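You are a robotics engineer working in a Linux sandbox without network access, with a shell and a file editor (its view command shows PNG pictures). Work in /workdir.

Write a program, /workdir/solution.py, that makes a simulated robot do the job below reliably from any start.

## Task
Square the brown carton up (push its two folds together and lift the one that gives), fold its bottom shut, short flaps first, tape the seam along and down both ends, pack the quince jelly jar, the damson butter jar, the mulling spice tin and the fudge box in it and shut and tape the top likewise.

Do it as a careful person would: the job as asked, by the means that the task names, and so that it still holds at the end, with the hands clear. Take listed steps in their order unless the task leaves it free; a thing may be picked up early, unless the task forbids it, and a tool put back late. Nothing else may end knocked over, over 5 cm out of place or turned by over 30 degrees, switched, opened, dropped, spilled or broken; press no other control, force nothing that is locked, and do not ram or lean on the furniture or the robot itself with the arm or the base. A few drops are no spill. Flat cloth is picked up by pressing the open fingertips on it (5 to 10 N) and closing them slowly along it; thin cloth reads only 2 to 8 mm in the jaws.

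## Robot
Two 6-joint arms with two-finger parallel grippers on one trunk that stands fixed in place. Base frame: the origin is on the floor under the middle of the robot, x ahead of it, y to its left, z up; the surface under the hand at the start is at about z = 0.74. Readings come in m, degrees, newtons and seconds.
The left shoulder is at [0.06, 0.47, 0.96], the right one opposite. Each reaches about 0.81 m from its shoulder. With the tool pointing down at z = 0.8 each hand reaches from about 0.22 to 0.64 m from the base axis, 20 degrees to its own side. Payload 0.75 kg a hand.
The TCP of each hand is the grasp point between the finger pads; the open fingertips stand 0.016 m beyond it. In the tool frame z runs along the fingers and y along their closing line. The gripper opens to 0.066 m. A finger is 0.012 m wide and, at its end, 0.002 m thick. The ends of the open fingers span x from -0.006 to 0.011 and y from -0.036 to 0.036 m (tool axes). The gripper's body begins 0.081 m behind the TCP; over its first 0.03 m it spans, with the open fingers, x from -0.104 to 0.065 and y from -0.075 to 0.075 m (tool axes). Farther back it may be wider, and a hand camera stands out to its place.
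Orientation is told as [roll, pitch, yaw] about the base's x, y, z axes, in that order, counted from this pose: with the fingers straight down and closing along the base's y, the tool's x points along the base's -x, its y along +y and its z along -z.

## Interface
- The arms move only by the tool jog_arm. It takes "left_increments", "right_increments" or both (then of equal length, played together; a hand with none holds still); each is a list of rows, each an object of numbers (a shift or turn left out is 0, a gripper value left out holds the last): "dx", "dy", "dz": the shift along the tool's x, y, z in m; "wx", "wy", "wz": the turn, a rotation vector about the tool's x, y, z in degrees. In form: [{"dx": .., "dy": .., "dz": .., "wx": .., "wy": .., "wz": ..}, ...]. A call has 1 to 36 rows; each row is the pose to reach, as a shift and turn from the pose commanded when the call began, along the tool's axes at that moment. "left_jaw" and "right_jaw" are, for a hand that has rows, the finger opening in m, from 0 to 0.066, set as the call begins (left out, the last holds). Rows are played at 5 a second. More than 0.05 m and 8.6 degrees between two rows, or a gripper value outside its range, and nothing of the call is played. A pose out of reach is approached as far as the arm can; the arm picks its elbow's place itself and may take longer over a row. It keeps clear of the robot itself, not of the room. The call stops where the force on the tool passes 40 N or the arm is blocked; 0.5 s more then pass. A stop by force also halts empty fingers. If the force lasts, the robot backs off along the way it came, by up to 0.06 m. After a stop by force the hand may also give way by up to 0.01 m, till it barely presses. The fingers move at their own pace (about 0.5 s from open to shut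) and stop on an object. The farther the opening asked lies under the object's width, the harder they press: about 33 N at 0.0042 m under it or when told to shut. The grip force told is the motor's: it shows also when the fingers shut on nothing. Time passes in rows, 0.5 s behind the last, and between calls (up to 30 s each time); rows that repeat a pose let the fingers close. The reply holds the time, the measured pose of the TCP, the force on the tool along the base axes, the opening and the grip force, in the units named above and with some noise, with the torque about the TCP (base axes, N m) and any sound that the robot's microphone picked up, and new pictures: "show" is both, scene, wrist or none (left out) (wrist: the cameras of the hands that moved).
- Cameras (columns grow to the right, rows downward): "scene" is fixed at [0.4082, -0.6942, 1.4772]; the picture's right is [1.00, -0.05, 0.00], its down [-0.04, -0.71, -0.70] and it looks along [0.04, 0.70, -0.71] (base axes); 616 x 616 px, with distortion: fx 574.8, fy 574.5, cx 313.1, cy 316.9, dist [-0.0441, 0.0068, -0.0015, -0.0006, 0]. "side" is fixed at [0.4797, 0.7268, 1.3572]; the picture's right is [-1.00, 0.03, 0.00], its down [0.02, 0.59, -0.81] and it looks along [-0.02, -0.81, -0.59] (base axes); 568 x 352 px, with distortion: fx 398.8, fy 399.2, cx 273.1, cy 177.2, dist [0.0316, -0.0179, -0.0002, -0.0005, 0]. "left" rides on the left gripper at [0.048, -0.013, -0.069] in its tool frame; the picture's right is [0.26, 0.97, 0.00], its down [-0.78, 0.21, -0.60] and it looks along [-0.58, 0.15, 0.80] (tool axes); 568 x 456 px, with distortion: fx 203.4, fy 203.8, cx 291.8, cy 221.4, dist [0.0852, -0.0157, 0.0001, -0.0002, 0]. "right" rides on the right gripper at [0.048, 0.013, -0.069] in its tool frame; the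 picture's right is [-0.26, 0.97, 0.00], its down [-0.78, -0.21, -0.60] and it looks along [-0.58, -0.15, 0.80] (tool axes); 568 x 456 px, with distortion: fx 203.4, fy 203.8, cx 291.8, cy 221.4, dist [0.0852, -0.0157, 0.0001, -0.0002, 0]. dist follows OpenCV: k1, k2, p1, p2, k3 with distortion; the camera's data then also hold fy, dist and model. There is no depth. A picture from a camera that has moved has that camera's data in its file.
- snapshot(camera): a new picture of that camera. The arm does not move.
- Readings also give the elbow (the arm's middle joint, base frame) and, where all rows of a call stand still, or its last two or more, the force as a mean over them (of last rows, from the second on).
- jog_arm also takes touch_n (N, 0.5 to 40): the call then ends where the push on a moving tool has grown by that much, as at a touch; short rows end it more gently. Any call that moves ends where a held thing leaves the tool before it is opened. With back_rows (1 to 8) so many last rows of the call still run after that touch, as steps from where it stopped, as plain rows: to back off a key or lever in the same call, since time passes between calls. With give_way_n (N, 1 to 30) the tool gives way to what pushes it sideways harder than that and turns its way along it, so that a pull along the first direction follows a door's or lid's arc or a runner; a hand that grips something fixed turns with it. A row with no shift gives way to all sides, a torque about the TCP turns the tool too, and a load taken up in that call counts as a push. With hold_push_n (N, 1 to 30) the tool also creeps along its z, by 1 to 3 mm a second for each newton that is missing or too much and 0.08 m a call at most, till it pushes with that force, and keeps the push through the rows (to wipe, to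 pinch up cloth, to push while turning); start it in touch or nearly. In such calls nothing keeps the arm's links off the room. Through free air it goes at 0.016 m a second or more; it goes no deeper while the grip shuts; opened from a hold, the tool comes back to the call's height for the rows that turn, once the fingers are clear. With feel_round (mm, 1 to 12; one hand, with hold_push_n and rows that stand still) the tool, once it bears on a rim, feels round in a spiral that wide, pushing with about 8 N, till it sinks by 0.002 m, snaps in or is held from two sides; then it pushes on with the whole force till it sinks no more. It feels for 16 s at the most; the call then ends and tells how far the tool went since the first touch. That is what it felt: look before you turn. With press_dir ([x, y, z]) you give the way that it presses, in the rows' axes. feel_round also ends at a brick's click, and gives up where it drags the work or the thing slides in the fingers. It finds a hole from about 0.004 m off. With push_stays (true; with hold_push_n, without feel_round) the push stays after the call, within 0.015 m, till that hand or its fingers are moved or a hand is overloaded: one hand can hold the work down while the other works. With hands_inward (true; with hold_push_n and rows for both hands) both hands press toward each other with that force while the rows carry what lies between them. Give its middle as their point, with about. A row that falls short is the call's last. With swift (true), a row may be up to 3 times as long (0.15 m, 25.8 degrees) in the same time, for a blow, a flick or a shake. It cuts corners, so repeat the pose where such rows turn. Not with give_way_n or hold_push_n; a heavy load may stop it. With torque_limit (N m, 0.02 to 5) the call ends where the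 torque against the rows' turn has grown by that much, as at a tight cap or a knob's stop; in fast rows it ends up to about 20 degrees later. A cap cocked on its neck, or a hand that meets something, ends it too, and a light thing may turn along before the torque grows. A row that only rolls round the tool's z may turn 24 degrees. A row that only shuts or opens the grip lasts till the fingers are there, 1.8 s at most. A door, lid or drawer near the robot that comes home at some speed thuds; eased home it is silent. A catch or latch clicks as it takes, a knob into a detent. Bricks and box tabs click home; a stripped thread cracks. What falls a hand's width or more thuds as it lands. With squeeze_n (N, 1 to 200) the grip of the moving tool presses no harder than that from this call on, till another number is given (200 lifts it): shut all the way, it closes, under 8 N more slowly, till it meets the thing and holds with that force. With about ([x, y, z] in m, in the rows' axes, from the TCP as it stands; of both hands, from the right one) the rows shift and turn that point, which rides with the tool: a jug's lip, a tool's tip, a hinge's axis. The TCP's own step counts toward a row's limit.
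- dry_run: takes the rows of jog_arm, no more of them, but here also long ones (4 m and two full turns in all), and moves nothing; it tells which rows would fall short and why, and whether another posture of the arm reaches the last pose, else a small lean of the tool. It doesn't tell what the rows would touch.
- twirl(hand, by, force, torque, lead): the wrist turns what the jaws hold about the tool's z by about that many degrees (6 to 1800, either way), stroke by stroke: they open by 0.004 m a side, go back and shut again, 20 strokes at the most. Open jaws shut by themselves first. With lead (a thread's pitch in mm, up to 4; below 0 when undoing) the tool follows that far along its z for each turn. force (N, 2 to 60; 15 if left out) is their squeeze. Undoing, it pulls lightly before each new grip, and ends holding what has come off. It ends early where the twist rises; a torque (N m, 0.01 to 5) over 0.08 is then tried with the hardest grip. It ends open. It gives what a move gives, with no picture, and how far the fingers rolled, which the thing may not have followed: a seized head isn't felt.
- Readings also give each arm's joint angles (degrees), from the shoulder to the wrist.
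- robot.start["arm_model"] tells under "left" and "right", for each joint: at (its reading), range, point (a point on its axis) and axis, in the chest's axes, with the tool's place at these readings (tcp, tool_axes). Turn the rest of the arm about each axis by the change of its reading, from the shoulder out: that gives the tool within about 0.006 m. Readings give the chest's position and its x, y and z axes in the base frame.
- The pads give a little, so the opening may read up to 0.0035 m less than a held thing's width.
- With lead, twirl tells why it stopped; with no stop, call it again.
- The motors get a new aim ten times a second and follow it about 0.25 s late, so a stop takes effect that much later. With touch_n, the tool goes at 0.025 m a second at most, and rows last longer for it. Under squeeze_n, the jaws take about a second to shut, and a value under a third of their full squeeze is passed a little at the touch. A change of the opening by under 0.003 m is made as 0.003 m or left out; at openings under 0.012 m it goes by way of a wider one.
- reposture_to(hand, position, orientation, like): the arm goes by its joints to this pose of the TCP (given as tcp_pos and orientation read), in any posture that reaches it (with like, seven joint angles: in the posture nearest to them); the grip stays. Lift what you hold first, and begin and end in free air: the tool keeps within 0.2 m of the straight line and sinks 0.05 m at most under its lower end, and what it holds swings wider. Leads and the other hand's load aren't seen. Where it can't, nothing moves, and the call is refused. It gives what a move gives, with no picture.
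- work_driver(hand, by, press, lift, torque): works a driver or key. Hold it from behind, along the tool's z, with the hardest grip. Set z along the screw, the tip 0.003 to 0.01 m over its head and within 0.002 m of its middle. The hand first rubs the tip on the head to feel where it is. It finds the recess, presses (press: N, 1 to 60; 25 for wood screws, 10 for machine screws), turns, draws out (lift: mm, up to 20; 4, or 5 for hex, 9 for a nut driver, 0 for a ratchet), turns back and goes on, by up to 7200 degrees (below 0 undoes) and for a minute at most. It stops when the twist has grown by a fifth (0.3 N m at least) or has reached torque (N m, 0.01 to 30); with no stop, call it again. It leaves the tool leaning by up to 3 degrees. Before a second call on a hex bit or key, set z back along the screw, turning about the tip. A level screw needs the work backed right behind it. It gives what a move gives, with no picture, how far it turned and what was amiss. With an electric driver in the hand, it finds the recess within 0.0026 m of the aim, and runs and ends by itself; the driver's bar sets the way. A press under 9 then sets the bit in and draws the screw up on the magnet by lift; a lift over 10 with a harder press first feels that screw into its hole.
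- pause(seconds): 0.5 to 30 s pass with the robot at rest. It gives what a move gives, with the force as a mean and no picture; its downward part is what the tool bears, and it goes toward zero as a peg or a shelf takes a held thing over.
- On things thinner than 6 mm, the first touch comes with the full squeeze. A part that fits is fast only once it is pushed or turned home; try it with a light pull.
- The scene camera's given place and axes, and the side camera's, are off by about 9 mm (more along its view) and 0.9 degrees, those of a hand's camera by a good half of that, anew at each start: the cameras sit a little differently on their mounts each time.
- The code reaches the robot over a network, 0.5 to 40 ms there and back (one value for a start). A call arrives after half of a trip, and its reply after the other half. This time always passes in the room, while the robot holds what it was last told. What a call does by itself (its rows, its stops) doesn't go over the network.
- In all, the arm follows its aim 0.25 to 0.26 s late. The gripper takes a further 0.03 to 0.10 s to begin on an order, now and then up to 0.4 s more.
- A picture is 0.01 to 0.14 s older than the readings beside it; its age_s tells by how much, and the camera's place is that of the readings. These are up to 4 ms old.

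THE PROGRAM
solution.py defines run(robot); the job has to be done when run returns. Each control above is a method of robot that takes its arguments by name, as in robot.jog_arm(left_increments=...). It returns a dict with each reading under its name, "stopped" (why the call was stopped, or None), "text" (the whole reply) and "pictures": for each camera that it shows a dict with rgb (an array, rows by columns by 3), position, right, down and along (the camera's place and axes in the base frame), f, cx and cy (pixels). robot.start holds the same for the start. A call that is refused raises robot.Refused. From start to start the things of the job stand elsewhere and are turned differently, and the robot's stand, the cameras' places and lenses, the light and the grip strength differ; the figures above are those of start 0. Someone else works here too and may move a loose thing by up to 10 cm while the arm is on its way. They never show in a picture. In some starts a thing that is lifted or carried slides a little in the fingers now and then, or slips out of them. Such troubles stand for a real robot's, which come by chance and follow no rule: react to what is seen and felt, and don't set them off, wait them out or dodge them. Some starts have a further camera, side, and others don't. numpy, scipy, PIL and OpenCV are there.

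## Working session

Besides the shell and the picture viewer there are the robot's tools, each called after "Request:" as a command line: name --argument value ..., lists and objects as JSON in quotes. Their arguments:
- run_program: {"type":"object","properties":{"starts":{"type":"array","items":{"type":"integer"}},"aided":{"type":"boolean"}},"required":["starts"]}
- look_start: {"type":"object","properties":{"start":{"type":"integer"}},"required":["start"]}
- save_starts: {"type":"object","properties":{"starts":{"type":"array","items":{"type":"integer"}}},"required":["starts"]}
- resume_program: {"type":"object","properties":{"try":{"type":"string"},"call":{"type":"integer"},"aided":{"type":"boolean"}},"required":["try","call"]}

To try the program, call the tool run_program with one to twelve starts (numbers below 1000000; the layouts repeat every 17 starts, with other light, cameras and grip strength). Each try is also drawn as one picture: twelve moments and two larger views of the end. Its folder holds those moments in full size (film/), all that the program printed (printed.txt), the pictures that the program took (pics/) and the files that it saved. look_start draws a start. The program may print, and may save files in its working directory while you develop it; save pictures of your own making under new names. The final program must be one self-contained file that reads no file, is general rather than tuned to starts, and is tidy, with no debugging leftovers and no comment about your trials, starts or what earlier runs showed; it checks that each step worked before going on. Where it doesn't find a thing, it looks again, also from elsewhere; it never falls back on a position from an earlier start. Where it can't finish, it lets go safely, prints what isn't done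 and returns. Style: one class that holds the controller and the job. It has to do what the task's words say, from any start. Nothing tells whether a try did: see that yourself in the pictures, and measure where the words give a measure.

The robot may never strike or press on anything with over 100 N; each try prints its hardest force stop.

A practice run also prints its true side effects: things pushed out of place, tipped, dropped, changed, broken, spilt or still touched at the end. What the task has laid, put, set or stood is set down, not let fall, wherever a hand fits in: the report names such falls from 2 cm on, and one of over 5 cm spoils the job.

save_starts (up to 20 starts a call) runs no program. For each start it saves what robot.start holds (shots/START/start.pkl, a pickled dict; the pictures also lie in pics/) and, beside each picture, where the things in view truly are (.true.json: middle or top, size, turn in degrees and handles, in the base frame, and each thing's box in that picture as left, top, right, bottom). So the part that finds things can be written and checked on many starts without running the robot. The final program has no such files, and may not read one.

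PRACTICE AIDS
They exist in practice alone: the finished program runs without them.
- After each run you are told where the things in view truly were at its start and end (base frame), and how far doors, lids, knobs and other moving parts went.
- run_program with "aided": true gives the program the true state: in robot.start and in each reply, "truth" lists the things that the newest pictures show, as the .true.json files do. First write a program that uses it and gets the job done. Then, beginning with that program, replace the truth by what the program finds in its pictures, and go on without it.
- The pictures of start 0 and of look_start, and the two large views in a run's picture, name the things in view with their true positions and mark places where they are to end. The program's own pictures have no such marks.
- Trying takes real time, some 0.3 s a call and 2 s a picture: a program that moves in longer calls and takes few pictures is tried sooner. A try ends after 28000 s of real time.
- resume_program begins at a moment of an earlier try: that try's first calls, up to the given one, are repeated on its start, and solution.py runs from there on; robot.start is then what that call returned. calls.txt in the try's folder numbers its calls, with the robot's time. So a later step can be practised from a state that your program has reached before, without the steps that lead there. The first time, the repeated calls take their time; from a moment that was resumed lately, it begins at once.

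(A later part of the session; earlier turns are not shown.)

```bash
cd /workdir/src; cat d_job.py | sed -n 420,963p
```

```text
    def check_shut(self):
        """Looks for a long flap that stands open, and then measures the shut carton."""
        views = self.shoot(*CAMERAS)
        self.flaps[:], self.flap_doubt[:] = 91, (1, 25, 1, 25)
        self.see_carton(0.008, 4, 2, views, search=True)
        if min(self.flaps[LEFT], self.flaps[RIGHT]) < 60:
            raise RuntimeError('a long flap stands open')
        self.flaps[:], self.flap_doubt[:] = 91, 1

    # ---------------------------------------------------------------- taping

    def gun_grip(self, droop, height=0.0):
        """The right hand's pose on the gun at its resting place, the handle lifted so that the head droops."""
        middle, yaw = self.gun
        head = vec(0.15, 0, -0.025)
        point = middle + rot_z(yaw) @ (head + rot_y(droop) @ (GUN_GRIP - head))
        return point + vec(0, 0, height - TCP_TO_TIP), aim(yaw, 0, 180)

    def gun_pose(self, a, h, tilt, b=0.0, yaw=0):
        """The right hand's pose for the roller's middle at a, b, h, the handle tilted toward the near end."""
        gun = rot_z(self.turn + yaw) @ rot_y(-tilt) @ np.array([[0, 1, 0], [0, 0, -1], [-1, 0, 0]])
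        middle, seated = gun_in_hand(self.gun_seat)
        axes = gun @ seated.T
        return self.at(a, b + self.aside, h) - gun @ GUN_ROLLER - axes @ middle, axes

    def roller(self):
        """The roller's a, b and h."""
        (point, axes), (middle, seated) = self.pose('right'), gun_in_hand(self.gun_seat)
        return (point + axes @ (middle + seated @ GUN_ROLLER) - self.at(0, self.aside, 0)) @ rot_z(self.turn)

    def find_gun(self):
        self.look_twice(lambda: self.see_gun(self.gun[0][:2], 0.13), 'tape gun')

    def over_gun(self):
        point, axes = self.gun_grip(0, 0.16)
        return point + rot_z(self.gun[1]) @ vec(0.025, 0, 0), lean(self.gun[1], 8, axes)

    def suit_gun_to_wrist(self):
        """The wrist has a dead sector; there the jaws turn the gun by a few degrees as they shut."""
        middle, yaw = self.gun
        grip = middle + rot_z(yaw) @ GUN_GRIP
        toward = np.degrees(np.arctan2(grip[1] - SHOULDER['right'][1], grip[0] - SHOULDER['right'][0]))
        if abs(yaw - toward) < 10:
            yaw = toward + (10 if yaw - toward > -3 else -10)
        self.gun = grip - rot_z(yaw) @ GUN_GRIP, yaw

    def take_gun(self):
        self.suit_gun_to_wrist()
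        self.move(right=self.over_gun(), right_jaw=OPEN, swing=True)
        self.find_gun()
        self.suit_gun_to_wrist()
        self.move(right=self.gun_grip(0, 0.07), swing=True)
        self.move(right=[self.gun_grip(0, 0.04), self.gun_grip(0)], step=0.018)
        self.take('right', 'tape gun', 0.015, 0.035, hold=4, squeeze_n=10)
        self.move(right=[self.gun_grip(droop) for droop in sweep(4, GUN_DROOP, 4)])
        self.grip('right', 0.0, squeeze_n=200)
        self.gun_lifted = True
        self.move(right=self.gun_grip(GUN_DROOP, 0.07))
        self.see_gun_in_hand()

    def fetch_gun(self):
        self.retry(self.take_gun, self.drop_gun_grip)

    def drop_gun_grip(self):
        """After trouble the gun is laid down, to be taken afresh."""
        if self.gun_lifted:
            self.lay_gun_down()
        self.release('right', OPEN, squeeze_n=200)
        self.back_off('right')

    def lay_gun_down(self):
        if self.gun_lifted:
            self.move(right=self.gun_grip(GUN_DROOP, 0.09), swing=True)
            self.gun_lifted = False
            lowering = [self.gun_grip(droop) for droop in sweep(GUN_DROOP, 0, 5)]
            self.move(right=[self.gun_grip(GUN_DROOP, 0.02)] + lowering, step=0.02)
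        self.release('right', OPEN)

    def put_gun_back(self):
        self.retry(self.lay_gun_down, lambda: self.back_off('right'))
        self.move(right=[self.gun_grip(0, 0.07), self.over_gun()], swing=True)
        self.find_gun()

    def lay_tape(self):
        self.retry(self.stroke, self.break_off_stroke, 4)
        self.lift_gun(left=[raised(self.goal['left'], 0.09), self.lookout('left')])
        if self.rips:
            raise RuntimeError('the tape has not parted')
        self.check_shut()

    def stroke(self):
        """Lays one strip: up the far wall, along the seam and down the near wall."""
        if not self.gun_lifted:
            self.fetch_gun()
        self.move(right=[self.gun_pose(0.13, 0.06, 14, -0.14), self.gun_pose(0.143, 0.045, 14)], swing=True)
        self.see_gun_in_hand()
        self.rips, self.aside = 0, 0.0
        self.tape_far_wall()
        self.tape_seam()
        self.tape_near_wall()

    def lift_gun(self, **other_hand):
        """Takes the gun off the carton and aside, which parts a tape that is not yet cut."""
        a, _, h = self.roller()
        a, tilt = (-0.16, 38) if a < -0.11 else (0.143 if a > 0.11 else a, 14)
        self.move(right=self.gun_pose(a, h + 0.015, tilt), step=0.012)
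        self.move(right=[self.gun_pose(a, 0.07, tilt), self.gun_pose(-0.02, 0.08, 15, -0.17)], **other_hand)

    def break_off_stroke(self):
        if self.gun_lifted:
            self.lift_gun()
        else:
            self.back_off('right')
        self.find_carton(shear=1.5)

    def on_far_wall(self, a, h, tilt):
        return self.gun_pose(a, h, tilt, WALL_LANE)

    def tape_far_wall(self):
        """Each rip tells of 2 cm laid. Tape takes only near the wall's middle, so it is tried to either side too."""
        self.move(right=self.on_far_wall(0.143, 0.045, 14))
        for self.aside in (0.0, 0.01, -0.01):
            self.move(right=self.on_far_wall(0.143, -0.055, 14), step=0.02)
            self.move(right=self.on_far_wall(0.118, -0.055, 9), step=0.01)
            for h, tilt in ((-0.055, 3), (-0.045, 4), (-0.035, 6), (-0.025, 8), (-0.015, 10)):
                self.move(right=self.on_far_wall(0.088, h, tilt), step=0.004)
            if self.rips > 1:
                return self.move(right=self.on_far_wall(0.088, -0.005, 12), step=0.004)
            self.move(right=self.on_far_wall(0.143, -0.015, 14), step=0.012)
        raise RuntimeError('the tape did not take on the far wall')

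    def tape_seam(self):
        """Rolls over the far edge, and along the seam till the roller drops off the near edge."""
        before = self.rips
        for stretch in (((0.1, 0.012), (0.095, 0.014)), ((0.085, 0), (0.05, -0.004))):
            self.move(right=[self.gun_pose(a, h, 10, 0.002) for a, h in stretch], step=0.008)
            self.see_gun_in_hand()
        if self.rips <= before:
            raise RuntimeError('the tape did not take on the seam')
        b = 0.003 - np.clip(self.roller()[1], -0.01, 0.01)
        self.hold_beside_seam()
        self.move(right=[self.gun_pose(-0.02, -0.008, 10, b), self.gun_pose(-0.1, -0.008, 12, b + 0.003)], step=0.012)
        press = self.lag('right')[2]
        for a in np.arange(-0.112, -0.16, -0.008):
            self.move(right=self.gun_pose(a, -0.008, 14, b + 0.005))
            if self.lag('right')[2] < press - 0.005:
                break
        if self.rips < before + 3:
            raise RuntimeError('the tape ran off the seam')

    def hold_beside_seam(self):
        """The left hand makes way for the gun and holds the carton down by its left edge."""
        axes = aim(self.turn - 70, 55)
        if np.linalg.norm(to_rotvec(axes.T @ self.goal['left'][1])) > 18:
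            self.move(left=(self.at(-0.04, 0, 0.05), aim(self.turn, 50)))
            self.move(left=[(self.at(-0.08, 0.07, 0.06), aim(self.turn - 30, 30)), (self.at(0, 0.06, 0.04), axes)],
                      swing=True)
            self.move(left=[(self.at(0, 0.052, 0.004), axes), (self.at(-0.003, 0.063, -0.028), axes)],
                      left_jaw=0.04, step=0.018)

    def on_near_wall(self, a, h, tilt=64):
        """The head points a little to the left, as it gives to the right when it presses."""
        return self.gun_pose(a, h, tilt, WALL_LANE, 4)

    def tape_near_wall(self):
        """Presses in just under the edge, short of sliding the carton, and rolls down while the tape takes."""
        along = rot_z(self.turn)[:, 0]
        self.move(right=[self.on_near_wall(-0.135, -0.004, 30), self.on_near_wall(-0.14, 0.002, 60)], step=0.012)
        before = self.most_rips = self.rips
        for self.aside in self.aside + vec(0, 0.01, -0.01, 0.016, -0.016):
            self.see_gun_in_hand()
            self.move(right=self.on_near_wall(-0.135, -0.008), step=0.012)
            rips = self.rips
            for push in (0.02, 0.006, 0.006, 0.006, 0.006, 0.006):
                self.steer_roller(-0.008, push * along)
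                if self.rips != rips or self.lag('right') @ along < -0.012:
                    break
            for h in (-0.029, -0.045):
                self.steer_roller(h)
                if self.rips <= before:
                    break
            if self.most_rips > before + 1:
                return self.cut_tape()
            if self.rips < before:
                break
            self.move(right=(self.goal['right'][0] - 0.04 * along, self.goal['right'][1]), step=0.012)
        raise RuntimeError('the tape did not take on the near wall')

    def steer_roller(self, h, shift=0.0):
        """Takes the roller to a height. The gun sags in the jaws as it presses, so it is seen anew."""
        point, axes = raised(self.goal['right'], h - self.roller()[2])
        self.move(right=(point + shift, axes), step=0.004, hold=1)
        self.see_gun_in_hand()

    def cut_tape(self):
        """Rocks the gun back till its blade bites."""
        a, _, h = self.roller()
        for tilt in (47, 40, 34):
            if self.rips:
                self.move(right=self.on_near_wall(a + 0.012, h, tilt), hold=1)

    def end_view(self, hand):
        """A pose from which the left hand's camera sees the near end wall, and the right hand's the far one."""
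        side = 1 if hand == 'left' else -1
        return self.at(-0.2 * side, 0.17 * side, 0.135), aim(self.turn + 41 - 90 * side, 47)

    def strip_is_whole(self, depth):
        """Whether the tape is seen all along the seam and so far down both end walls."""
        self.move(**self.both(self.end_view), swing=True)
        self.check_shut()
        near, far = self.shoot(*HANDS)
        seam = [(a, 0.001) for a in np.linspace(-0.1, 0.1, 11)]
        tints = [np.maximum(self.tape_tint(near, seam), self.tape_tint(far, seam))]
        tints += [self.tape_tint(view, [(a, -h) for h in (0.012, 0.028, depth)])
                  for view, a in ((near, -0.1135), (far, 0.1135))]
        return np.concatenate(tints).min() > 0.1

    def check_tape(self):
        """A strip that has a gap or ends short is taped over."""
        if not self.strip_is_whole(0.044):
            print('Taping again, as the strip is not whole')
            self.hold_beside_seam()
            self.lay_tape()
            self.put_gun_back()
            if not self.strip_is_whole(0.03):
                raise RuntimeError('the strip is not whole')

    # ---------------------------------------------------------------- turning over and packing

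    def clamp(self, hand, gap, h, pitch, spin, roll=0.0):
        """The pose of a hand at a long wall, `gap` off it, rolled about the line between the hands."""
        side = 1 if hand == 'left' else -1
        axes = from_rotvec(rot_z(self.turn)[:, 1] * roll) @ aim(self.turn - 90 * side, 90 - pitch, spin)
        return self.at(0, side * (0.0785 + gap), h), axes

    def both(self, poses_of):
        return {hand: poses_of(hand) for hand in HANDS}

    def squeeze(self, lag):
        """Steps the hands toward each other till they are held off by the lag; gives their goals' gap to the walls."""
        across = rot_z(self.turn)[:, 1]
        for _ in range(10):
            self.move(left=(self.goal['left'][0] - 0.004 * across, self.goal['left'][1]),
                      right=(self.goal['right'][0] + 0.004 * across, self.goal['right'][1]))
            held_off = (self.lag('left') - self.lag('right')) @ across
            if held_off > lag or (held_off > lag / 2 and -across @ self.reading['right_wrist_force'] > 11):
                return (self.goal['left'][0] - self.goal['right'][0]) @ across / 2 - 0.0785
        raise RuntimeError('the carton is not between the hands')

    def carry(self, place, turn, poses_of, parts):
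        """Moves the carton between the hands to a place; poses_of(hand, part of the way) tells how they hold it."""
        centre, start, poses = self.centre, self.turn, {hand: [] for hand in HANDS}
        for part in np.linspace(0, 1, parts + 1)[1:]:
            self.centre, self.turn = centre + (place - centre) * part, start + (turn - start) * part
            for hand in HANDS:
                poses[hand].append(poses_of(hand, part))
        self.move(**poses)

    def turn_over(self):
        if self.rim == RIM_UPSIDE_DOWN:
            self.move(right=self.lookout('right'), swing=True)
            self.find_carton(shear=1.5)
            self.slide_to_lane()
            self.roll_over()
        self.move(left=(self.at(0, 0.25, 0.16), aim(-90, 35)), swing=True)

    def slide_to_lane(self):
        """Slides the carton to where level hands keep clear of the goods and the gun, and turns it straight."""
        self.move(**self.both(lambda hand: self.clamp(hand, 0.05, 0.04, 45, 180)),
                  left_jaw=OPEN, right_jaw=OPEN, swing=True)
        self.find_carton(shift=0.004, turn=2, shear=1)
        self.move(**self.both(lambda hand: [self.clamp(hand, gap, -0.045, 40, 180) for gap in (0.03, 0.008)]))
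        gap = self.squeeze(0.006)
        least, most = self.gun[0][1] + 0.33, self.nearest_goods() - 0.34
        lane = np.clip(self.centre[1], least, most) if least < most else (least + most) / 2
        self.carry(self.centre, 0, lambda hand, part: self.clamp(hand, gap, -0.045, 40, 180), 5)
        lane = max(lane, 0.22 - np.sqrt(0.585 ** 2 - (self.centre[0] - SHOULDER['left'][0]) ** 2))
        self.carry(vec(self.centre[0], lane), 0,
                   lambda hand, part: self.clamp(hand, gap, -0.045, 40 - 15 * part ** 2, 180), 8)
        self.move(**self.both(lambda hand: self.clamp(hand, 0.014, -0.045, 25, 180)))

    def roll_over(self):
        """Only the pads grip card, so the hands lie almost level while they clamp the carton and roll it."""
        def pose(hand, h, pitch, roll=0.0):
            return self.clamp(hand, gap, h, pitch, 180, 6 - roll)

        self.see_carton(shear=1)
        gap, h = 0.007, -0.055
        self.move(**self.both(lambda hand: pose(hand, h, 10)), left_jaw=0.04, right_jaw=0.04)
        gap = self.squeeze(0.016)
        top, low = 0.94 - self.rim, TABLE + 0.003 - h - self.rim
        self.carry(vec(self.turning_x, self.centre[1]), 0,
                   lambda hand, part: pose(hand, h + (top - h) * part ** 0.6, 10 - 5 * part), 8)
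        self.carry(self.centre, 0, lambda hand, part: pose(hand, top, 5 - 10 * part, 180 * part), 32)
        self.carry(self.centre, 0, lambda hand, part: pose(hand, top + (low - top) * part, -5 - 9 * part, 180), 12)
        self.rim, self.skew, self.flaps[:], self.flap_doubt[:], gap = RIM_UPRIGHT, -self.skew, 0, 3, 0.004
        self.move(**self.both(lambda hand: pose(hand, -0.035, -25, 180)), step=0.008)
        self.move(**self.both(lambda hand: [self.clamp(hand, 0.035, -0.02, 40, 0), self.clamp(hand, 0.08, 0.1, 50, 0)]),
                  left_jaw=OPEN, right_jaw=OPEN)
        self.find_carton()

    def spread_flaps(self):
        """Bends both long flaps outward at once, to make room for the hand."""
        def inside(hand, angle, height=0.0):
            side = 1 if hand == 'left' else -1
            axes = lean(self.turn - 90 * side, np.interp(angle, (0, 60), (24, 4)), aim(self.turn, 0))
            finger = self.on_flap(LEFT if side > 0 else RIGHT, -angle, 0.052) + vec(0, 0, height)
            return finger + 0.033 * side * axes[:, 1], axes

        self.shift_sideways(-0.142, 1)
        self.move(**self.both(lambda hand: inside(hand, -15, 0.06)), left_jaw=OPEN, right_jaw=OPEN, swing=True)
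        self.find_carton(shift=0.004, turn=2, shear=1)
        for side in (LEFT, RIGHT):
            self.expect(side, -30, 25)
        self.move(**self.both(lambda hand: [inside(hand, -15, 0.06), inside(hand, -15)]
                              + [inside(hand, angle) for angle in sweep(0, 112, 8)]))
        self.move(**self.both(lambda hand: [inside(hand, 80), inside(hand, 50, 0.02), inside(hand, 40, 0.09)]))
        self.move(left=(self.at(0, 0.22, 0.2), aim(-90, 25)), right=self.clamp('right', 0.1, 0.12, 45, 0), swing=True)
        for side in (LEFT, RIGHT):
            self.expect(side, -55, 12)
        self.find_carton(shear=1)
        self.flap_doubt[:] = 2

    def shift_sideways(self, least, most):
        """Pushes the upright carton left, or hooks it right, with the right hand's open fingers at its right wall."""
        if least <= self.centre[1] <= most:
            return
        pushing = self.centre[1] < least
        way_in = (((0.1, 0.02, 35), (0.075, -0.02, 30), (0.012, -0.045, 27)) if pushing
                  else ((-0.03, 0.06, 70), (-0.03, -0.022, 75)))
        self.move(right=[self.clamp('right', *pose, 0) for pose in way_in], right_jaw=OPEN)
        self.turn, self.centre = 0, vec(self.centre[0], least + 0.008 if pushing else most - 0.008)
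        self.move(right=self.clamp('right', 0 if pushing else -0.004, *way_in[-1][1:], 0), step=0.014)
        self.move(right=[self.clamp('right', *pose, 0) for pose in way_in[::-1] + ((0.1, 0.12, 45),)])
        self.find_carton(shear=1)

    def nearest_goods(self):
        return min(place[1] for place, _ in self.goods.values())

    def finger_room(self, name, azimuth, offset):
        """The least gap between the other goods and the open fingers, which widen toward the hand."""
        gaps = [0.02]
        for other in self.goods.keys() - {name}:
            rise = GOODS[other] - GOODS[name] + GRIP_DEPTH[name]
            along, across = (self.goods[other][0] - self.goods[name][0]) @ rot_z(azimuth)[:2, :2]
            beyond = np.abs((along - offset + 0.2 * rise, across)) - vec(0.007, 0.036) - rise * vec(0.34, 0.466)
            gaps.append(np.linalg.norm(np.maximum(beyond, 0)) - 0.0255)
        return min(gaps)

    def toward(self, name):
        return np.degrees(np.arctan2(*(self.goods[name][0] - SHOULDER['left'][:2])[::-1]))

    def choose_grasp(self, name):
        """The fingers' azimuth, and their offset along it: a box that stands close to others is taken off centre."""
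        toward, yaw = self.toward(name), self.goods[name][1]
        turns = [turn for turn in (yaw - toward + vec(90, 270)) % 360 - 180 if abs(turn) < 150]
        options = product(turns if name in YAWS else range(-60, 61, 15),
                          (-0.022, -0.012, 0.0, 0.01, 0.02, 0.028) if name == 'fudge box' else (0.0,))

        def worth(option):
            room = self.finger_room(name, toward + option[0], option[1])
            return room + 3 * min(room - 0.006, 0) - 0.00015 * abs(option[0]) - 0.7 * abs(option[1])

        turn, offset = max(options, key=worth)
        return toward + turn, offset

    def grasp_pose(self, name, tilt, height):
        """The hand at a height over its grip; it leans outward as far as the arm needs to reach there."""
        azimuth, offset = self.grasp
        point = vec(*self.goods[name][0], BOARD + GOODS[name] - GRIP_DEPTH[name] + height)
        point += offset * rot_z(azimuth)[:, 0]
        for outward in np.arange(0, 15 + 100 * height):
            axes = lean(self.toward(name), outward, aim(azimuth, tilt))
            if np.linalg.norm(point - WRIST_TO_TIP * axes[:, 2] - SHOULDER['left']) < 0.599:
                break
        return point, axes

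    def hover(self, name, tilt):
        self.shift_sideways(-1, self.goods[name][0][1] - 0.21)
        self.grasp = self.choose_grasp(name)
        self.move(left=self.grasp_pose(name, tilt, 0.13), left_jaw=OPEN, swing=True)

    def pick(self, name, tilt):
        """Comes down over the thing with a look at each height, and feels its way for the last of it."""
        self.hover(name, tilt)
        self.look_twice(lambda: self.see_good(name), name)
        self.hover(name, tilt)
        for height in (0.06, 0.034):
            self.move(left=self.grasp_pose(name, tilt, height))
            self.keep_in_sight(name)
        self.move(left=self.grasp_pose(name, tilt, 0.018), step=0.008)
        if self.feel({'left': vec(0, 0, -0.003)}, 6):
            raise RuntimeError(f'the fingers do not get round the {name}')
        self.take('left', name, 0.036, 0.06, hold=4, squeeze_n=12 if name == 'fudge box' else 200)
        self.move(left=self.grasp_pose(name, tilt, 0.2 - GOODS[name]))

    def place(self, name, a, b, azimuth, tilt, tip):
        def pose(a, b, lift):
            axes = lean(self.turn, tip * np.clip((0.14 - lift) / 0.05, 0, 1), aim(self.turn + azimuth, tilt))
            height = FLOOR - self.rim + GOODS[name] - GRIP_DEPTH[name] + 0.026 * sin(tip) + lift
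            return self.at(a, b, height), lean(self.turn - 90, np.interp(lift, (0.02, 0.1), (0, 10)), axes)

        b += max(0, -0.012 - self.grasp[1])  # keeps a box that is held off centre clear of the right wall
        lane = SHOULDER['left'][1] - np.sqrt(0.595 ** 2 - (self.centre[0] - 0.06) ** 2)
        self.shift_sideways(lane - 0.008, lane + 0.012)
        self.check_held(name)
        self.move(left=[pose(0, 0.2, 0.185), pose(0, 0.14, 0.185)], swing=True)
        self.find_carton(shift=0.005, turn=2, shear=1)
        way = [pose(a * 0.3, 0.055, 0.165), pose(a * 0.6, b * 0.4 + 0.01, 0.105), pose(a, b, 0.05)]
        self.move(left=way, step=0.02)
        self.move(left=pose(a, b, 0.004), step=0.012)
        self.check_held(name)
        if self.lag('left')[2] > 0.017:
            raise RuntimeError(f'the {name} does not go down to the floor of the carton')
        self.release('left', 0.063)
        self.move(left=way[::-1])
        self.look_twice(lambda: self.see_packed(name, a, b + self.grasp[1]), name)
        del self.goods[name]
        self.move(left=pose(0, 0.14, 0.185))
        self.find_carton(shift=0.005, turn=2, shear=1)

    def stand_jar_up(self, name):
        """Lays a fallen jar in the middle of the board, takes it again aslant and rolls the wrist till it stands."""
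        def pose(axes, height):
            return vec(*self.board, BOARD + height) + TCP_TO_TIP * axes[:, 2], axes

        def put(axes, height):
            self.move(left=pose(axes, height + 0.1), swing=True)
            self.move(left=pose(axes, height + 0.014), step=0.015)
            self.check_held(fallen)
            self.feel({'left': vec(0, 0, -0.004)}, 8)
            self.release('left', OPEN)

        fallen = FALLEN[name]
        self.shift_sideways(-1, min(self.board[1], self.goods[fallen][0][1]) - 0.26)
        self.pick(fallen, 6)
        lid_ahead = sin(self.grasp[0] - self.goods[fallen][1]) > 0
        before, after = (aim(-90, 50), aim(-90, 40, 180))[::-1 if lid_ahead else 1]
        put(aim(90 if lid_ahead else -90, 6), 0.027)
        self.goods[fallen] = self.board, 0.0
        self.move(left=pose(before, 0.028))
        self.take('left', fallen, 0.036, 0.06, hold=4)
        self.move(left=pose(before, 0.12))
        put(after, 0.036)
        self.goods[name] = self.goods.pop(fallen)
        self.move(left=[(pose(after, 0.045)[0] - 0.06 * after[:, 2], after), pose(after, 0.2)])

    def check_held(self, name):
        if self.held['left'] != name or self.width('left') < 0.036:
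            self.held['left'] = None
            raise RuntimeError(f'the {name} slipped out of the fingers')

    def pack(self, name, a, b, azimuth, tilt, tip=0.0):
        """Sets a thing down at a, b, the fingers tilted toward an azimuth and tipped toward the far wall."""
        def pick_and_place():
            if FALLEN.get(name) in self.goods:
                for other in FALLEN.keys() & self.goods.keys():
                    self.pack(other, *PACKING[other])
                self.stand_jar_up(name)
            if name in self.goods:
                if not self.held['left']:
                    self.pick(name, tilt)
                self.place(name, a, b, azimuth, tilt, tip)

        self.retry(pick_and_place, self.look_over_goods, 5)

    def look_over_goods(self):
        """Takes the left hand off; if it is empty, it finds the goods afresh from further back and from two sides."""
        if self.held['left'] in FALLEN.values():
            self.set_down('left')
        self.back_off('left')
        if self.goods and not self.held['left']:
            views = []
            for shift in ((-0.13, -0.04), (-0.08, 0.04)):
                self.move(left=(vec(*self.middle_of_goods() + shift, 1.02), aim(0, 18)), swing=True)
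                views += self.shoot('left')
            views += self.shoot('scene', 'side')
            for name, fallen in FALLEN.items():
                if name in self.goods or fallen in self.goods:
                    self.see_jar(views, name)
            self.update_goods(views, 0.5)

    def after_tow(self, way):
        """The carton's centre and turn after its far right corner has been pulled along a straight way."""
        corner, turn = vec(0.106, -0.071, 0), self.turn
        for _ in range(10):
            turn += np.degrees(np.cross(rot_z(turn) @ corner, way / 10)[2] / 0.023)
        return (self.at(*corner) + way - rot_z(turn) @ corner)[:2], turn

    def miss_of_top_place(self, place):
        (centre, turn), (best_centre, best_turn) = place, self.top_place
        return np.linalg.norm(np.r_[(centre - best_centre) / vec(0.01, 0.02), (turn - best_turn) / 3])

    def slide_to_top_place(self):
        """Tows the carton by its far right corner to where its top can be taped; it turns as it trails."""
        def corner(inset, h):
            return self.at(0.102 - inset, inset - 0.068, h), aim(self.turn + 20, 18, -20)

        if self.miss_of_top_place((self.centre, self.turn)) < 3:
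            return
        self.move(right=corner(0.025, 0.09), right_jaw=0.0, left=(self.at(-0.03, 0.22, 0.18), aim(-70, 35)), swing=True)
        self.find_carton(shift=0.005, turn=2, shear=1)
        self.move(right=[corner(0.02, 0.04), corner(0.015, -0.025), corner(0, -0.025)])
        self.centre, self.turn = min((self.after_tow(vec(x, y, 0)) for x in np.arange(-0.04, 0.08, 0.005)
                                      for y in np.arange(-0.2, -0.015, 0.005)), key=self.miss_of_top_place)
        self.move(right=corner(-0.004, -0.025), step=0.012)
        self.move(right=[corner(0.015, -0.025), corner(0.025, 0.1)])
        self.find_carton(shift=0.015, turn=8, shear=1)

    def steps(self):
        def patient(step):
            return partial(self.retry, step, self.stand_back)

        taping = [('fetch the tape gun', self.fetch_gun), ('tape the seam', self.lay_tape),
                  ('put the gun back', self.put_gun_back), ('check the tape', self.check_tape)]
        packing = [(f'pack the {name}', partial(self.pack, name, *place)) for name, place in PACKING.items()]
        return [('find the things', self.survey), ('square the carton up', self.square_up),
                ('stand it bottom up', self.stand_up), ('fold the bottom shut', self.shut_flaps), *taping,
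                ('turn it over', patient(self.turn_over)), ('spread the top flaps', patient(self.spread_flaps)),
                *packing, ('slide the carton', patient(self.slide_to_top_place)),
                ('fold the top shut', self.shut_flaps), *taping]

    def set_down(self, hand):
        """Puts down what a hand holds: the gun and the goods where they came from, the carton where it is."""
        name = self.held[hand]
        if name == 'tape gun':
            if self.gun_lifted and abs(self.roller()[1]) < 0.1:
                self.lift_gun()
            self.lay_gun_down()
        elif name in GOODS:
            self.back_off(hand)
            self.move(**{hand: raised(self.taken_at[hand], 0.16)}, swing=True)
            self.move(**{hand: raised(self.taken_at[hand], 0.002)}, step=0.015)
        elif name == 'carton':
            self.feel({hand: vec(0, 0, -0.008)}, 20)
        self.held[hand] = None

    def let_go(self):
        for hand in HANDS[::-1]:
            try:
                self.set_down(hand)
                self.back_off(hand)
            except RuntimeError as trouble:
                print(f'The {hand} hand is not clear, as {trouble}.')
```

```bash
cd /workdir/src; cat c_sight.py; cat z_final.py; cat x_tip.py
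```

```text
    # ---------------------------------------------------------------- seeing

    def init_sight(self):
        self.cameras = [name for name in CAMERAS if name in self.robot.start['pictures']]
        self.gains = {name: exposure_gain(self.robot.start['pictures'][name]) for name in self.cameras}
        self.state, self.doubt = np.zeros(STATE_SIZE), first_doubt()
        self.rng = np.random.default_rng(0)
        self.centre, self.turn, self.skew, self.rim, self.flaps = None, 0.0, 3.3 - 90, None, np.zeros(4)
        self.flap_doubt = np.ones(4)
        self.goods, self.gun, self.gun_seat = {}, None, GUN_SEAT

    def view_of(self, name, picture):
        view = {**prepare(picture, self.gains[name], name not in HANDS), 'name': name}
        if name in HANDS:
            view.update(joints=self.read_joints(name), tool=self.read_pose(name))
        return view

    def shoot(self, *names):
        return [self.view_of(name, self.call('snapshot', camera=name)['pictures'][name])
                for name in names if name in self.cameras]

    def camera(self, view, state=None):
        """Where a view's camera truly is."""
        name, state = view['name'], self.state if state is None else state
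        error, (place, axes) = state[MOUNT[name]] + state[WOBBLE[name]], view['camera']
        camera = place + axes @ error[:3], axes @ from_rotvec(error[3:])
        return corrected(name, view['joints'], state[JOINTS[name]], camera) if name in HANDS else camera

    def believe(self, state, doubt):
        """Takes over a new estimate; the hands' goals stay where the hands are."""
        for hand in HANDS:
            change = state[JOINTS[hand]] - self.state[JOINTS[hand]]
            self.goal[hand] = corrected(hand, self.joints[hand], change, self.goal[hand])
            self.joints[hand] = self.joints[hand] + change
        self.state, self.doubt = state, doubt

    def calibrate_mount(self, views):
        """Finds how a hand's camera sits from the tips of its open fingers, which stay dark in all its views."""
        view, bright = views[0], np.max([view['rgb'].max(axis=2) for view in views], axis=0)
        part, (point, axes) = MOUNT[view['name']], view['tool']
        tips = point + (np.array([[0.0096, 0.0332, -0.001], [0.0096, 0.047, -0.031], [-0.004, 0.0322, -0.001]])
                        * np.array([[[1, 1, 1]], [[1, -1, 1]]])) @ axes.T

        def pixels(error):
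            place, axes = view['camera']
            return project(view, (place + axes @ error[:3], axes @ from_rotvec(error[3:])), tips)[0]

        corners, contrasts = zip(*[find_corner(bright, finger) for finger in pixels(np.zeros(6))])
        error, prior = np.zeros(6), self.doubt[part, part]
        for _ in range(3):
            miss = (corners - pixels(error)[:, 0]).ravel()
            gain = np.array([(pixels(error + nudge) - pixels(error))[:, 0].ravel() / 1e-4
                             for nudge in 1e-4 * np.eye(6)]).T
            weight = prior @ gain.T @ np.linalg.inv(gain @ prior @ gain.T + 0.8 ** 2 * np.eye(4))
            error = weight @ (miss + gain @ error)
        if min(contrasts) > 50 and np.abs(miss).max() < 2.2:
            self.state[part], self.doubt[part, part] = error, prior - weight @ gain @ prior

    def plates(self, state):
        """The carton's walls and flaps in the base frame."""
        shear, axes = state[SHEAR], rot_z(state[TURN]) @ rot_x(state[TIP_A]) @ rot_y(state[TIP_B])
        if self.rim is None:
            middle = vec(HALF_WIDE * sin(shear), HALF_WIDE * cos(shear), WALL / 2)
            plates = carton_plates(shear, np.zeros(4), np.zeros(4)) + middle
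            return vec(state[X], state[Y], TABLE + 0.002 + state[LIFT]) + plates[..., [2, 0, 1]] @ axes.T
        plates = carton_plates(shear, state[FLAPS], np.full(4, 90.0 if self.rim == RIM_UPRIGHT else 0.0))
        if self.rim == RIM_UPRIGHT:
            plates[2::3, :, 2] += 0.04  # a false floor, as the goods hide the inside that high
        return vec(state[X], state[Y], self.rim + state[LIFT]) + plates @ axes.T

    def telling_pieces(self, state):
        """Which edge pieces show in pictures: not the floor's, and not those of a shut seam."""
        telling = np.ones((4, 3, len(OUTLINE)), bool)
        telling[:, 2] = self.rim != RIM_UPRIGHT
        telling[state[FLAPS] > 80, 1, 10:17] = False
        return telling.ravel()

    def measure(self, views, state, root, wide):
        """The carton's visible edge pieces: their shifts per standard deviation, edge odds, noise and views."""
        plates, nudges = self.plates(state), np.sqrt(np.sum(root ** 2, axis=1)) * 0.01 + 1e-9
        middles = edge_pieces(plates)[:, :2].mean(axis=1)
        moved = {k: edge_pieces(self.plates(state + nudges * (np.arange(STATE_SIZE) == k)))[:, :2].mean(axis=1)
                 for k in range(11)}
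        found = []
        for view in views:
            camera, name = self.camera(view, state), view['name']
            pieces = edge_pieces(plates, camera[0])
            pixels, depth, seen = pieces_in_view(view, camera, pieces, plates, 50 if wide else 0)
            seen &= self.telling_pieces(state)
            if seen.sum() < 4:
                continue
            here, shifts = project(view, camera, middles[seen])[0], np.zeros((STATE_SIZE, seen.sum(), 2))
            for k, points in moved.items():
                shifts[k] = (project(view, camera, points[seen])[0] - here) / nudges[k]
            for k in [*np.r_[MOUNT[name]], *(np.r_[JOINTS[name]] if name in HANDS else ())]:
                nudged = self.camera(view, state + nudges * (np.arange(STATE_SIZE) == k))
                shifts[k] = (project(view, nudged, middles[seen])[0] - here) / nudges[k]
            shifts[WOBBLE[name]] = shifts[MOUNT[name]]
            found.append((view, pixels[seen], np.einsum('kmc,kz->mcz', shifts, root), depth[seen]))
        if not found:
            return None
        spread = max(np.median(np.linalg.norm(shifts, axis=(1, 2))) for _, _, shifts, _ in found)
        parts = []
        for view, pixels, shifts, depth in found:
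            across, odds = edge_odds(view, pixels, int(np.clip(2.5 * spread, 24, 90)) if wide else 24)
            noise = 1.6 * np.hypot(1.2, 0.0015 * view['focal'][0] / depth)
            parts.append((np.einsum('mc,mcz->mz', across, shifts), odds, noise,
                          np.full(len(depth), CAMERAS.index(view['name']))))
        return [np.concatenate(column) for column in zip(*parts)]

    def scan_flaps(self, views, state):
        """The angle at which each upper flap's outline fits best."""
        angles, plates, spread, found = np.arange(-75, 121, 3.0), self.plates(state), self.flap_doubt, []
        trials = np.array([self.plates(np.r_[state[:7], np.full(4, angle), state[11:]])[1::3] for angle in angles])
        for side in range(4):
            near = np.abs(angles - self.flaps[side]) < 4 * spread[side] + 3
            scores = -((angles[near] - self.flaps[side]) / spread[side]) ** 2
            for view in views:
                camera = self.camera(view, state)
                pieces = edge_pieces(trials[near, side], camera[0])
                pixels, _, seen = pieces_in_view(view, camera, pieces, np.delete(plates, 1 + 3 * side, axis=0), 0)
                piece = np.arange(len(seen)) % len(OUTLINE)
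                seen &= piece >= 7
                if seen.any():
                    odds = gaussian_filter1d(edge_odds(view, pixels[seen], 14)[1], 2.2, axis=1)[:, 14]
                    taped = (np.repeat(angles[near], len(OUTLINE)) > 80) & (piece >= 10) & (piece < 17)
                    odds = np.where(taped[seen], np.maximum(odds, 1.3), odds)
                    scores += 0.7 * np.bincount(np.flatnonzero(seen) // len(OUTLINE), np.log(odds), len(scores))
            found.append(angles[near][np.argmax(scores)])
        return np.array(found)

    def fit_carton(self, views, state, doubt):
        """Fits the carton's edges in the views: the new state and covariance, and how well each camera agrees."""
        values, ways = np.linalg.eigh(doubt)
        root = (ways * np.sqrt(np.maximum(values, 0)))[:, values > 1e-12]
        z = np.zeros(root.shape[1])
        for stage, width in enumerate((1, 0.35, 0, 0)):
            if stage == 2 and self.flap_doubt.max() > 4:
                now = state + root @ z
                state = np.r_[state[:7], state[FLAPS] + self.scan_flaps(views, now) - now[FLAPS], state[11:]]
            measured = self.measure(views, state + root @ z, root, width == 1)
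            if measured is None:
                return state, doubt, np.zeros(len(CAMERAS))
            gain, odds, noise, cameras = measured
            step = width * best_shift(width * gain, odds, self.rng) if width else 0 * z
            for blur in (2.5, 2.0, 1.6):
                targets, sure = nearest_edges(odds, gain @ step, blur)
                weighted = gain.T * sure / noise ** 2
                information = np.eye(len(z)) + weighted @ gain
                step = np.linalg.solve(information, weighted @ targets - z)
            z = z + step
        agreement = np.log(pick(gaussian_filter1d(odds, 1.6, axis=1), gain @ step))
        doubt = root @ np.linalg.solve(information, root.T)
        return state + root @ z, doubt, np.bincount(cameras, agreement, len(CAMERAS))

    def expectation(self, spread, still=False):
        """The state and covariance before a look; spread is that of the carton's place, turn and shear."""
        state, doubt = self.state.copy(), self.doubt.copy()
        state[:11] = *self.centre, self.turn, self.skew, 0, 0, 0, *self.flaps
        fresh = np.zeros(STATE_SIZE)
        fresh[:11] = spread[0], spread[0], spread[1], spread[2], 0.0012, 0.5, 0.5, *np.minimum(self.flap_doubt, 14)
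        for name in CAMERAS:
            state[WOBBLE[name]] = 0
            fresh[WOBBLE[name]] = np.repeat((0.001, 0.3) if name in HANDS else (0.0006, 0.04), 3)
        kept = (fresh == 0) | (still & (np.arange(STATE_SIZE) < 4))
        return state, doubt * np.outer(kept, kept) + np.diag(fresh ** 2)

    def fit_one_by_one(self, views, state, doubt):
        """Fits the fixed cameras' views first and then each hand's, leaving out those that do not agree."""
        total, fixed = np.zeros(len(CAMERAS)), [view for view in views if view['name'] not in HANDS]
        for group in [fixed] + [[view] for view in views if view['name'] in HANDS]:
            *fitted, agreement = self.fit_carton(group, state, doubt)
            total += agreement
            if agreement.sum() > 18:
                state, doubt = fitted
        return state, doubt, total

    def expect(self, side, angle, doubt):
        self.flaps[side], self.flap_doubt[side] = angle, doubt

    def see_carton(self, shift=0.012, turn=5, shear=2.5, views=None, still=False, search=False):
        """Finds the carton near where it is expected, and learns the cameras' and the arms' errors from it."""
        def attempt(fit, widen, centre):
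            state, doubt = self.expectation(widen * vec(shift, turn, shear), still and widen == 1)
            return *fit(views, np.r_[centre, state[2:]], doubt), fit

        views, fits, methods = views or self.shoot(*CAMERAS), [], (self.fit_carton, self.fit_one_by_one)
        trials = [(fit, widen, self.centre) for widen in (1, 2.5) for fit in methods]
        trials += [(methods[1], 2.5, self.centre + 0.07 * vec(cos(angle), sin(angle)))
                   for angle in range(30, 360, 60) if search]
        enough = 70 if self.rim or not search else 75 * len(views) if self.arms_known(views) else np.inf
        for trial in trials:
            fits.append(attempt(*trial))
            state, doubt, agreement, fit = max(fits, key=lambda fitted: fitted[2].sum())
            if agreement.sum() > enough and agreement.min() > -8 and (len(fits) > 1 or self.arms_known(views)):
                break
        if np.linalg.norm(state[:2] - self.centre) > 2.5 * shift or enough == np.inf:
            centred = attempt(fit, 2.5, state[:2])
            if centred[2].sum() > 0.9 * agreement.sum():
                state, doubt, agreement, _ = centred
        if agreement.sum() < 35:
            return False
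        self.believe(state, doubt)
        self.centre, self.turn, self.skew, self.flaps = state[:2].copy(), state[TURN], state[SHEAR], state[FLAPS].copy()
        return True

    def arms_known(self, views):
        return all(np.trace(self.doubt[JOINTS[view['name']], JOINTS[view['name']]]) < 3 for view in views)

    def look_twice(self, see, name):
        """Where a thing is not seen, the hands that are clear of the work step up and back, and look again."""
        if see():
            return
        clear = {hand: goal for hand, goal in self.goal.items() if goal[0][2] > (self.rim or TABLE) + 0.05}
        if clear:
            self.move(**{hand: (point + vec(-0.02, 0, 0.04), axes) for hand, (point, axes) in clear.items()})
        found = see()
        if clear:
            self.move(**clear)
        if not found:
            raise RuntimeError(f'the {name} is not to be seen')

    def find_carton(self, **spread):
        self.look_twice(lambda: self.see_carton(search=True, **spread), 'carton')

    def locate(self, views, name, near, reach, yaws, cell):
        """The few places within reach of `near` where a thing's top fits the views best, as (score, place, yaw)."""
        size = int(max(np.linalg.norm(outline, axis=1).max() for _, outline, _ in SHAPES[name]) / cell + 0.008 / cell)
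        half, fields = round(reach / cell), []
        for height, _, colour in SHAPES[name]:
            total, weight = 0, 0.05
            for view in views:
                rgb, known = plan_view(view, self.camera(view), vec(*near, height), (half + size) * cell, cell)
                known = known[..., None] * (1 if view['name'] in HANDS else 0.3)
                edges = edge_field(np.log(cv2.GaussianBlur(rgb, (0, 0), 0.8) + 14), 0.04 * cell / 0.001)
                total, weight = total + np.dstack([tints(rgb, view['wood'])[colour], edges]) * known, weight + known
            fields.append(np.float32(total / weight))
        scores = np.mean([[cv2.matchTemplate(field, template(outline @ rot_z(yaw)[:2, :2].T, size, cell), cv2.TM_CCORR)
                           for yaw in yaws] for field, (_, outline, _) in zip(fields, SHAPES[name])], axis=0)
        places, found = near + cell * np.mgrid[-half:half + 1, -half:half + 1].T, []
        for _ in range(5):
            best = np.unravel_index(np.argmax(scores), scores.shape)
            found.append((scores[best], places[best[1:]], yaws[best[0]]))
            scores[:, np.linalg.norm(places - places[best[1:]], axis=2) < 0.03] = 0
        return found

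    def refine(self, views, name, place, yaw):
        """The best fit close to a place, in the hands' views alone."""
        yaws = yaw + np.arange(-7.5, 8, 1.5) if name in YAWS else [0.0]
        return self.locate([view for view in views if view['name'] in HANDS], name, place, 0.012, yaws, 0.001)[0]

    def match_goods(self, views, names, near, reach):
        """Finds the goods together, as each takes a place of its own."""
        def worth(choice):
            gaps = pdist(np.array([place for _, place, _ in choice]))
            stayed = [name in self.goods and np.linalg.norm(place - self.goods[name][0]) < 0.015
                      for name, (_, place, _) in zip(names, choice)]
            odd_gaps = 9 * np.sum(gaps < 0.045) + 0.15 * np.sum(gaps > 0.17)
            return sum(score for score, _, _ in choice) + 0.25 * sum(stayed) - odd_gaps

        options = [self.locate(views, name, near, reach, YAWS.get(name, [0.0]), 0.002) for name in names]
        return dict(zip(names, max(product(*options), key=worth)))

    def see_goods(self, views):
        views = views + self.shoot('left', 'scene', 'side')
        found = self.match_goods(views, list(PACKING), self.flat(0.03, 0.39, 0)[:2], 0.24)
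        self.goods = {name: (place, yaw) for name, (score, place, yaw) in found.items() if score > 0.5}
        return len(self.goods) == len(PACKING)

    def middle_of_goods(self):
        return np.mean([place for place, _ in self.goods.values()], axis=0)

    def update_goods(self, views, least):
        """Matches what is left to pack, and takes over the places that score well enough."""
        found = self.match_goods(views, list(self.goods), self.middle_of_goods(), 0.18)
        self.goods.update({name: (place, yaw) for name, (score, place, yaw) in found.items() if score > least})
        return found

    def see_jar(self, views, name):
        """Finds out whether a jar that is left to pack stands or has fallen over, and renames it if need be."""
        found = {shape: self.locate(views, shape, self.middle_of_goods(), 0.18, YAWS.get(shape, [0.0]), 0.002)[0]
                 for shape in (name, FALLEN[name])}
        fallen = found[FALLEN[name]][0] > max(0.8, 0.75 * found[name][0])
        old, new = (name, FALLEN[name]) if fallen else (FALLEN[name], name)
        if self.goods.pop(old, None):
            self.goods[new] = found[new][1:]

    def see_good(self, name):
        """Finds the thing that the left hand is over."""
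        views = self.shoot('left', 'scene', 'side')
        score, place, yaw = self.refine(views, name, *self.update_goods(views, 0.9)[name][1:])
        if score > 0.8:
            self.goods[name] = place, yaw
        return score > 0.8

    def keep_in_sight(self, name):
        """Checks that the thing is still under the left hand, and finds it more exactly."""
        score, place, yaw = self.refine(self.shoot('left'), name, *self.goods[name])
        if score < 0.6 or np.linalg.norm(place - self.goods[name][0]) > 0.01:
            raise RuntimeError(f'the {name} is no longer under the hand')
        self.goods[name] = place, yaw

    def see_packed(self, name, a, b):
        """Whether the left hand sees the thing's top at its place in the carton."""
        found = self.locate(self.shoot('left'), name, self.at(a, b, 0)[:2], 0.026, YAWS.get(name, [0.0]), 0.002)
        return found[0][0] > 0.7

    def tape_tint(self, view, places):
        """By how much the seam's lane is more orange than the card to either side of it, at each place (a, h)."""
        points = np.array([[self.at(a, b, h) for b in (-0.055, -0.045, -0.008, 0.008, 0.045, 0.055)]
                           for a, h in places])
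        rgb = cv2.remap(view['rgb'], np.float32(project(view, self.camera(view), points)[0]), None, cv2.INTER_LINEAR)
        tint = np.log((rgb[..., 0] + 8) / (rgb[..., 2] + 8)).reshape(-1, 3, 2).mean(axis=2)
        return tint[:, 1] - np.maximum(tint[:, 0], tint[:, 2])

    def see_gun(self, near, reach):
        views = self.shoot('right', 'scene')
        _, place, yaw = self.locate(views, 'tape gun', near, reach, YAWS['tape gun'], 0.003)[0]
        score, place, yaw = self.refine(views, 'tape gun', place, yaw)
        if score > 0.7:
            self.gun = vec(*place, GUN_MIDDLE_HEIGHT), yaw
        return score > 0.7

    def see_gun_in_hand(self):
        """Finds how the gun sits in the jaws, from its red parts and its roll's rims in the hand's own picture."""
        view, spread = self.shoot('right')[0], vec(0.004, 0.001, 0.002, 1.2, 2.5, 2.5)
        rgb, camera, (point, axes) = view['rgb'][:230], self.camera(view), self.pose('right')
        red = tints(rgb, view['wood'])['red'] * above(0.28, warmth(rgb)[0], 0.12) - 0.5 * above(rgb.max(axis=2), 25, 20)
        edges = edge_field(np.log(cv2.GaussianBlur(rgb, (0, 0), 1.2) + 14), 0.03) * view['maps'][:230, :, 4:]
        edges = cv2.GaussianBlur(np.float32(edges), (0, 0), 2)

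        def cost(z):
            middle, gun = gun_in_hand(GUN_SEAT + z * spread)
            *parts, rims = (project(view, camera, point + (middle + part @ gun.T) @ axes.T)[0] for part in GUN_PARTS)
            mask = np.zeros(red.shape, np.uint8)
            for pixels in parts:
                cv2.fillConvexPoly(mask, cv2.convexHull(np.int32(16 * pixels)), 1, cv2.LINE_8, 4)
            found = cv2.remap(edges, np.float32(rims[:, 1:] + rims[:, :-1]) / 2, None, cv2.INTER_LINEAR) @ (1, -1j)
            across = 1j * unit(np.diff(rims, axis=1)) @ (1, 1j)
            return np.sum(np.log(1 + z ** 2)) - np.sum(red[mask > 0]) / 60 - np.sum(found * across ** 2).real

        def search(start, size):
            simplex = start + np.r_[np.zeros((1, 6)), size * np.eye(6)]
            return minimize(cost, start, method='Nelder-Mead',
                            options={'initial_simplex': simplex, 'maxfev': 600, 'xatol': 0.02, 'fatol': 0.05})

        starts = ((vec(0, 0, 1, 0, 5, 1), 1.5), (np.zeros(6), -3), ((self.gun_seat - GUN_SEAT) / spread, 1))
        best = min((search(*start) for start in starts), key=lambda result: result.fun)
        if best.fun > -40:
            raise RuntimeError('the tape gun is not seen in the jaws')
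        self.gun_seat = GUN_SEAT + best.x * spread

    def work(self):
        steps = self.steps()
        for number, (name, step) in enumerate(steps):
            try:
                step()
            except Exception as trouble:
                print(f'Could not {name}, as {trouble}.')
                print('Not done:', ', '.join(name for name, _ in steps[number:]))
                self.let_go()
                return
        print('The carton is packed, shut and taped.')


def run(robot):
    CartonPacker(robot).work()


class Exp(Watched):
    """Tips the jar over on purpose, several times, before it is packed."""

    def truth_of(self, name):
        self.shoot('left', 'scene', 'side'); return self.T.get(TRUE_NAME[name])

    def tip(self, name, rng):
        self.pick(name, PACKING[name][3])
        wide = rng.random() < .4 and len(self.goods) == 1
        for n in range(20000):
            way = rng.uniform(0, 360); place = self.board + (rng.uniform((-.12, -.1), (.12, -.02)) if wide else rng.uniform(-.05, .05, 2) * (1, .8) - (0, .015)); axes = lean(way, rng.uniform(58, 66), aim(rng.uniform(-150, 110), 0))
            q = inverse('left', (vec(*place, .83), axes)); q2 = inverse('left', (vec(*place, .93), axes))
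            P = vec(*place, .83) + np.array([(-.115, 0, -.112), (-.115, 0, -.155), (0, .075, -.095), (0, -.075, -.095), (.07, 0, -.095), (0, 0, -.2), (0, 0, .05), (0, 0, 0)]) @ axes.T
            if any(np.linalg.norm(P[:, :2] - p, axis=1).min() < .075 for o, (p, _) in self.goods.items() if o != name): continue
            if q is not None and q2 is not None and abs(q[4]) > 20 and q[4] < 118 and q[2] > 25 and np.abs(q[[3, 5]]).max() < 165 and P[:, 2].min() > .795 and P[:, 0].min() > .23 and P[:, 1].min() > self.centre[1] + .17: break
        else: place, axes = self.board, aim(self.grasp[0], 60)
        self.move(left=(vec(*place, .93), axes), swing=True)
        self.move(left=(vec(*place, rng.uniform(.83, .86)), axes))
        self.release('left', OPEN, hold=4)

    def see_jar(self, views, name):
        near = self.middle_of_goods()
        found = {shape: self.locate(views, shape, near, 0.18, YAWS.get(shape, [0.0]), 0.002)[0] for shape in (name, FALLEN[name])}
        t = self.T.get(TRUE_NAME[name], {})
        self.say(f'   jar#{len(self.looks)-1}', *[f'{self.thing_text(n, p, y)} y{y:.0f} {s:.2f}' for n, (s, p, y) in found.items()], 'TRUE', t.get('centre'), t.get('tilt'), t.get('yaw'))
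        super().see_jar(views, name)
        if t and (t['tilt'] > 45) != (FALLEN[name] in self.goods):
            self.say('   BAD jar')
            if FIX:
                self.goods.pop(name, 0); self.goods.pop(FALLEN[name], 0)
                self.goods[FALLEN[name] if t['tilt'] > 45 else name] = np.array(t['centre'][:2]), found[FALLEN[name]][2]

    def pack(self, name, *a):
        if not hasattr(self, 'board'): self.board = np.array(self.T0board())
        if not hasattr(self, 'tips'):
            self.rng2 = np.random.default_rng(int(self.reading['time'] * 10) + SEED); self.tips = dict(TIPS)
            if all(TIPS.values()): self.tips[list(TIPS)[int(self.rng2.random() < .6)]] = 0
        self.tip_till_fallen(name)
        super().pack(name, *a)

    def tip_till_fallen(self, name):
        while self.tips.get(name) and name in self.goods:
            self.tips[name] -= 1; self.say(f'--- tip {name} call={self.n}')
            self.attempt(lambda: self.tip(name, self.rng2)); self.look_over_goods()

    def stand_jar_up(self, name):
        while FALLEN[name] in self.goods:
            super().stand_jar_up(name)
            t = self.truth_of(name) or {}; self.say('   stood', name, t.get('centre'), t.get('foot_top_z'), t.get('tilt'), 'BAD' * (t.get('tilt') != 0))
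            self.tip_till_fallen(name)

    def T0board(self):
        return self.goods['damson jar'][0] + vec(-.05, .044)


TIPS = {'quince jar': 0, 'damson jar': 5}
SEED = 0
FIX = True


def run(robot):
    Exp(robot).work()
```

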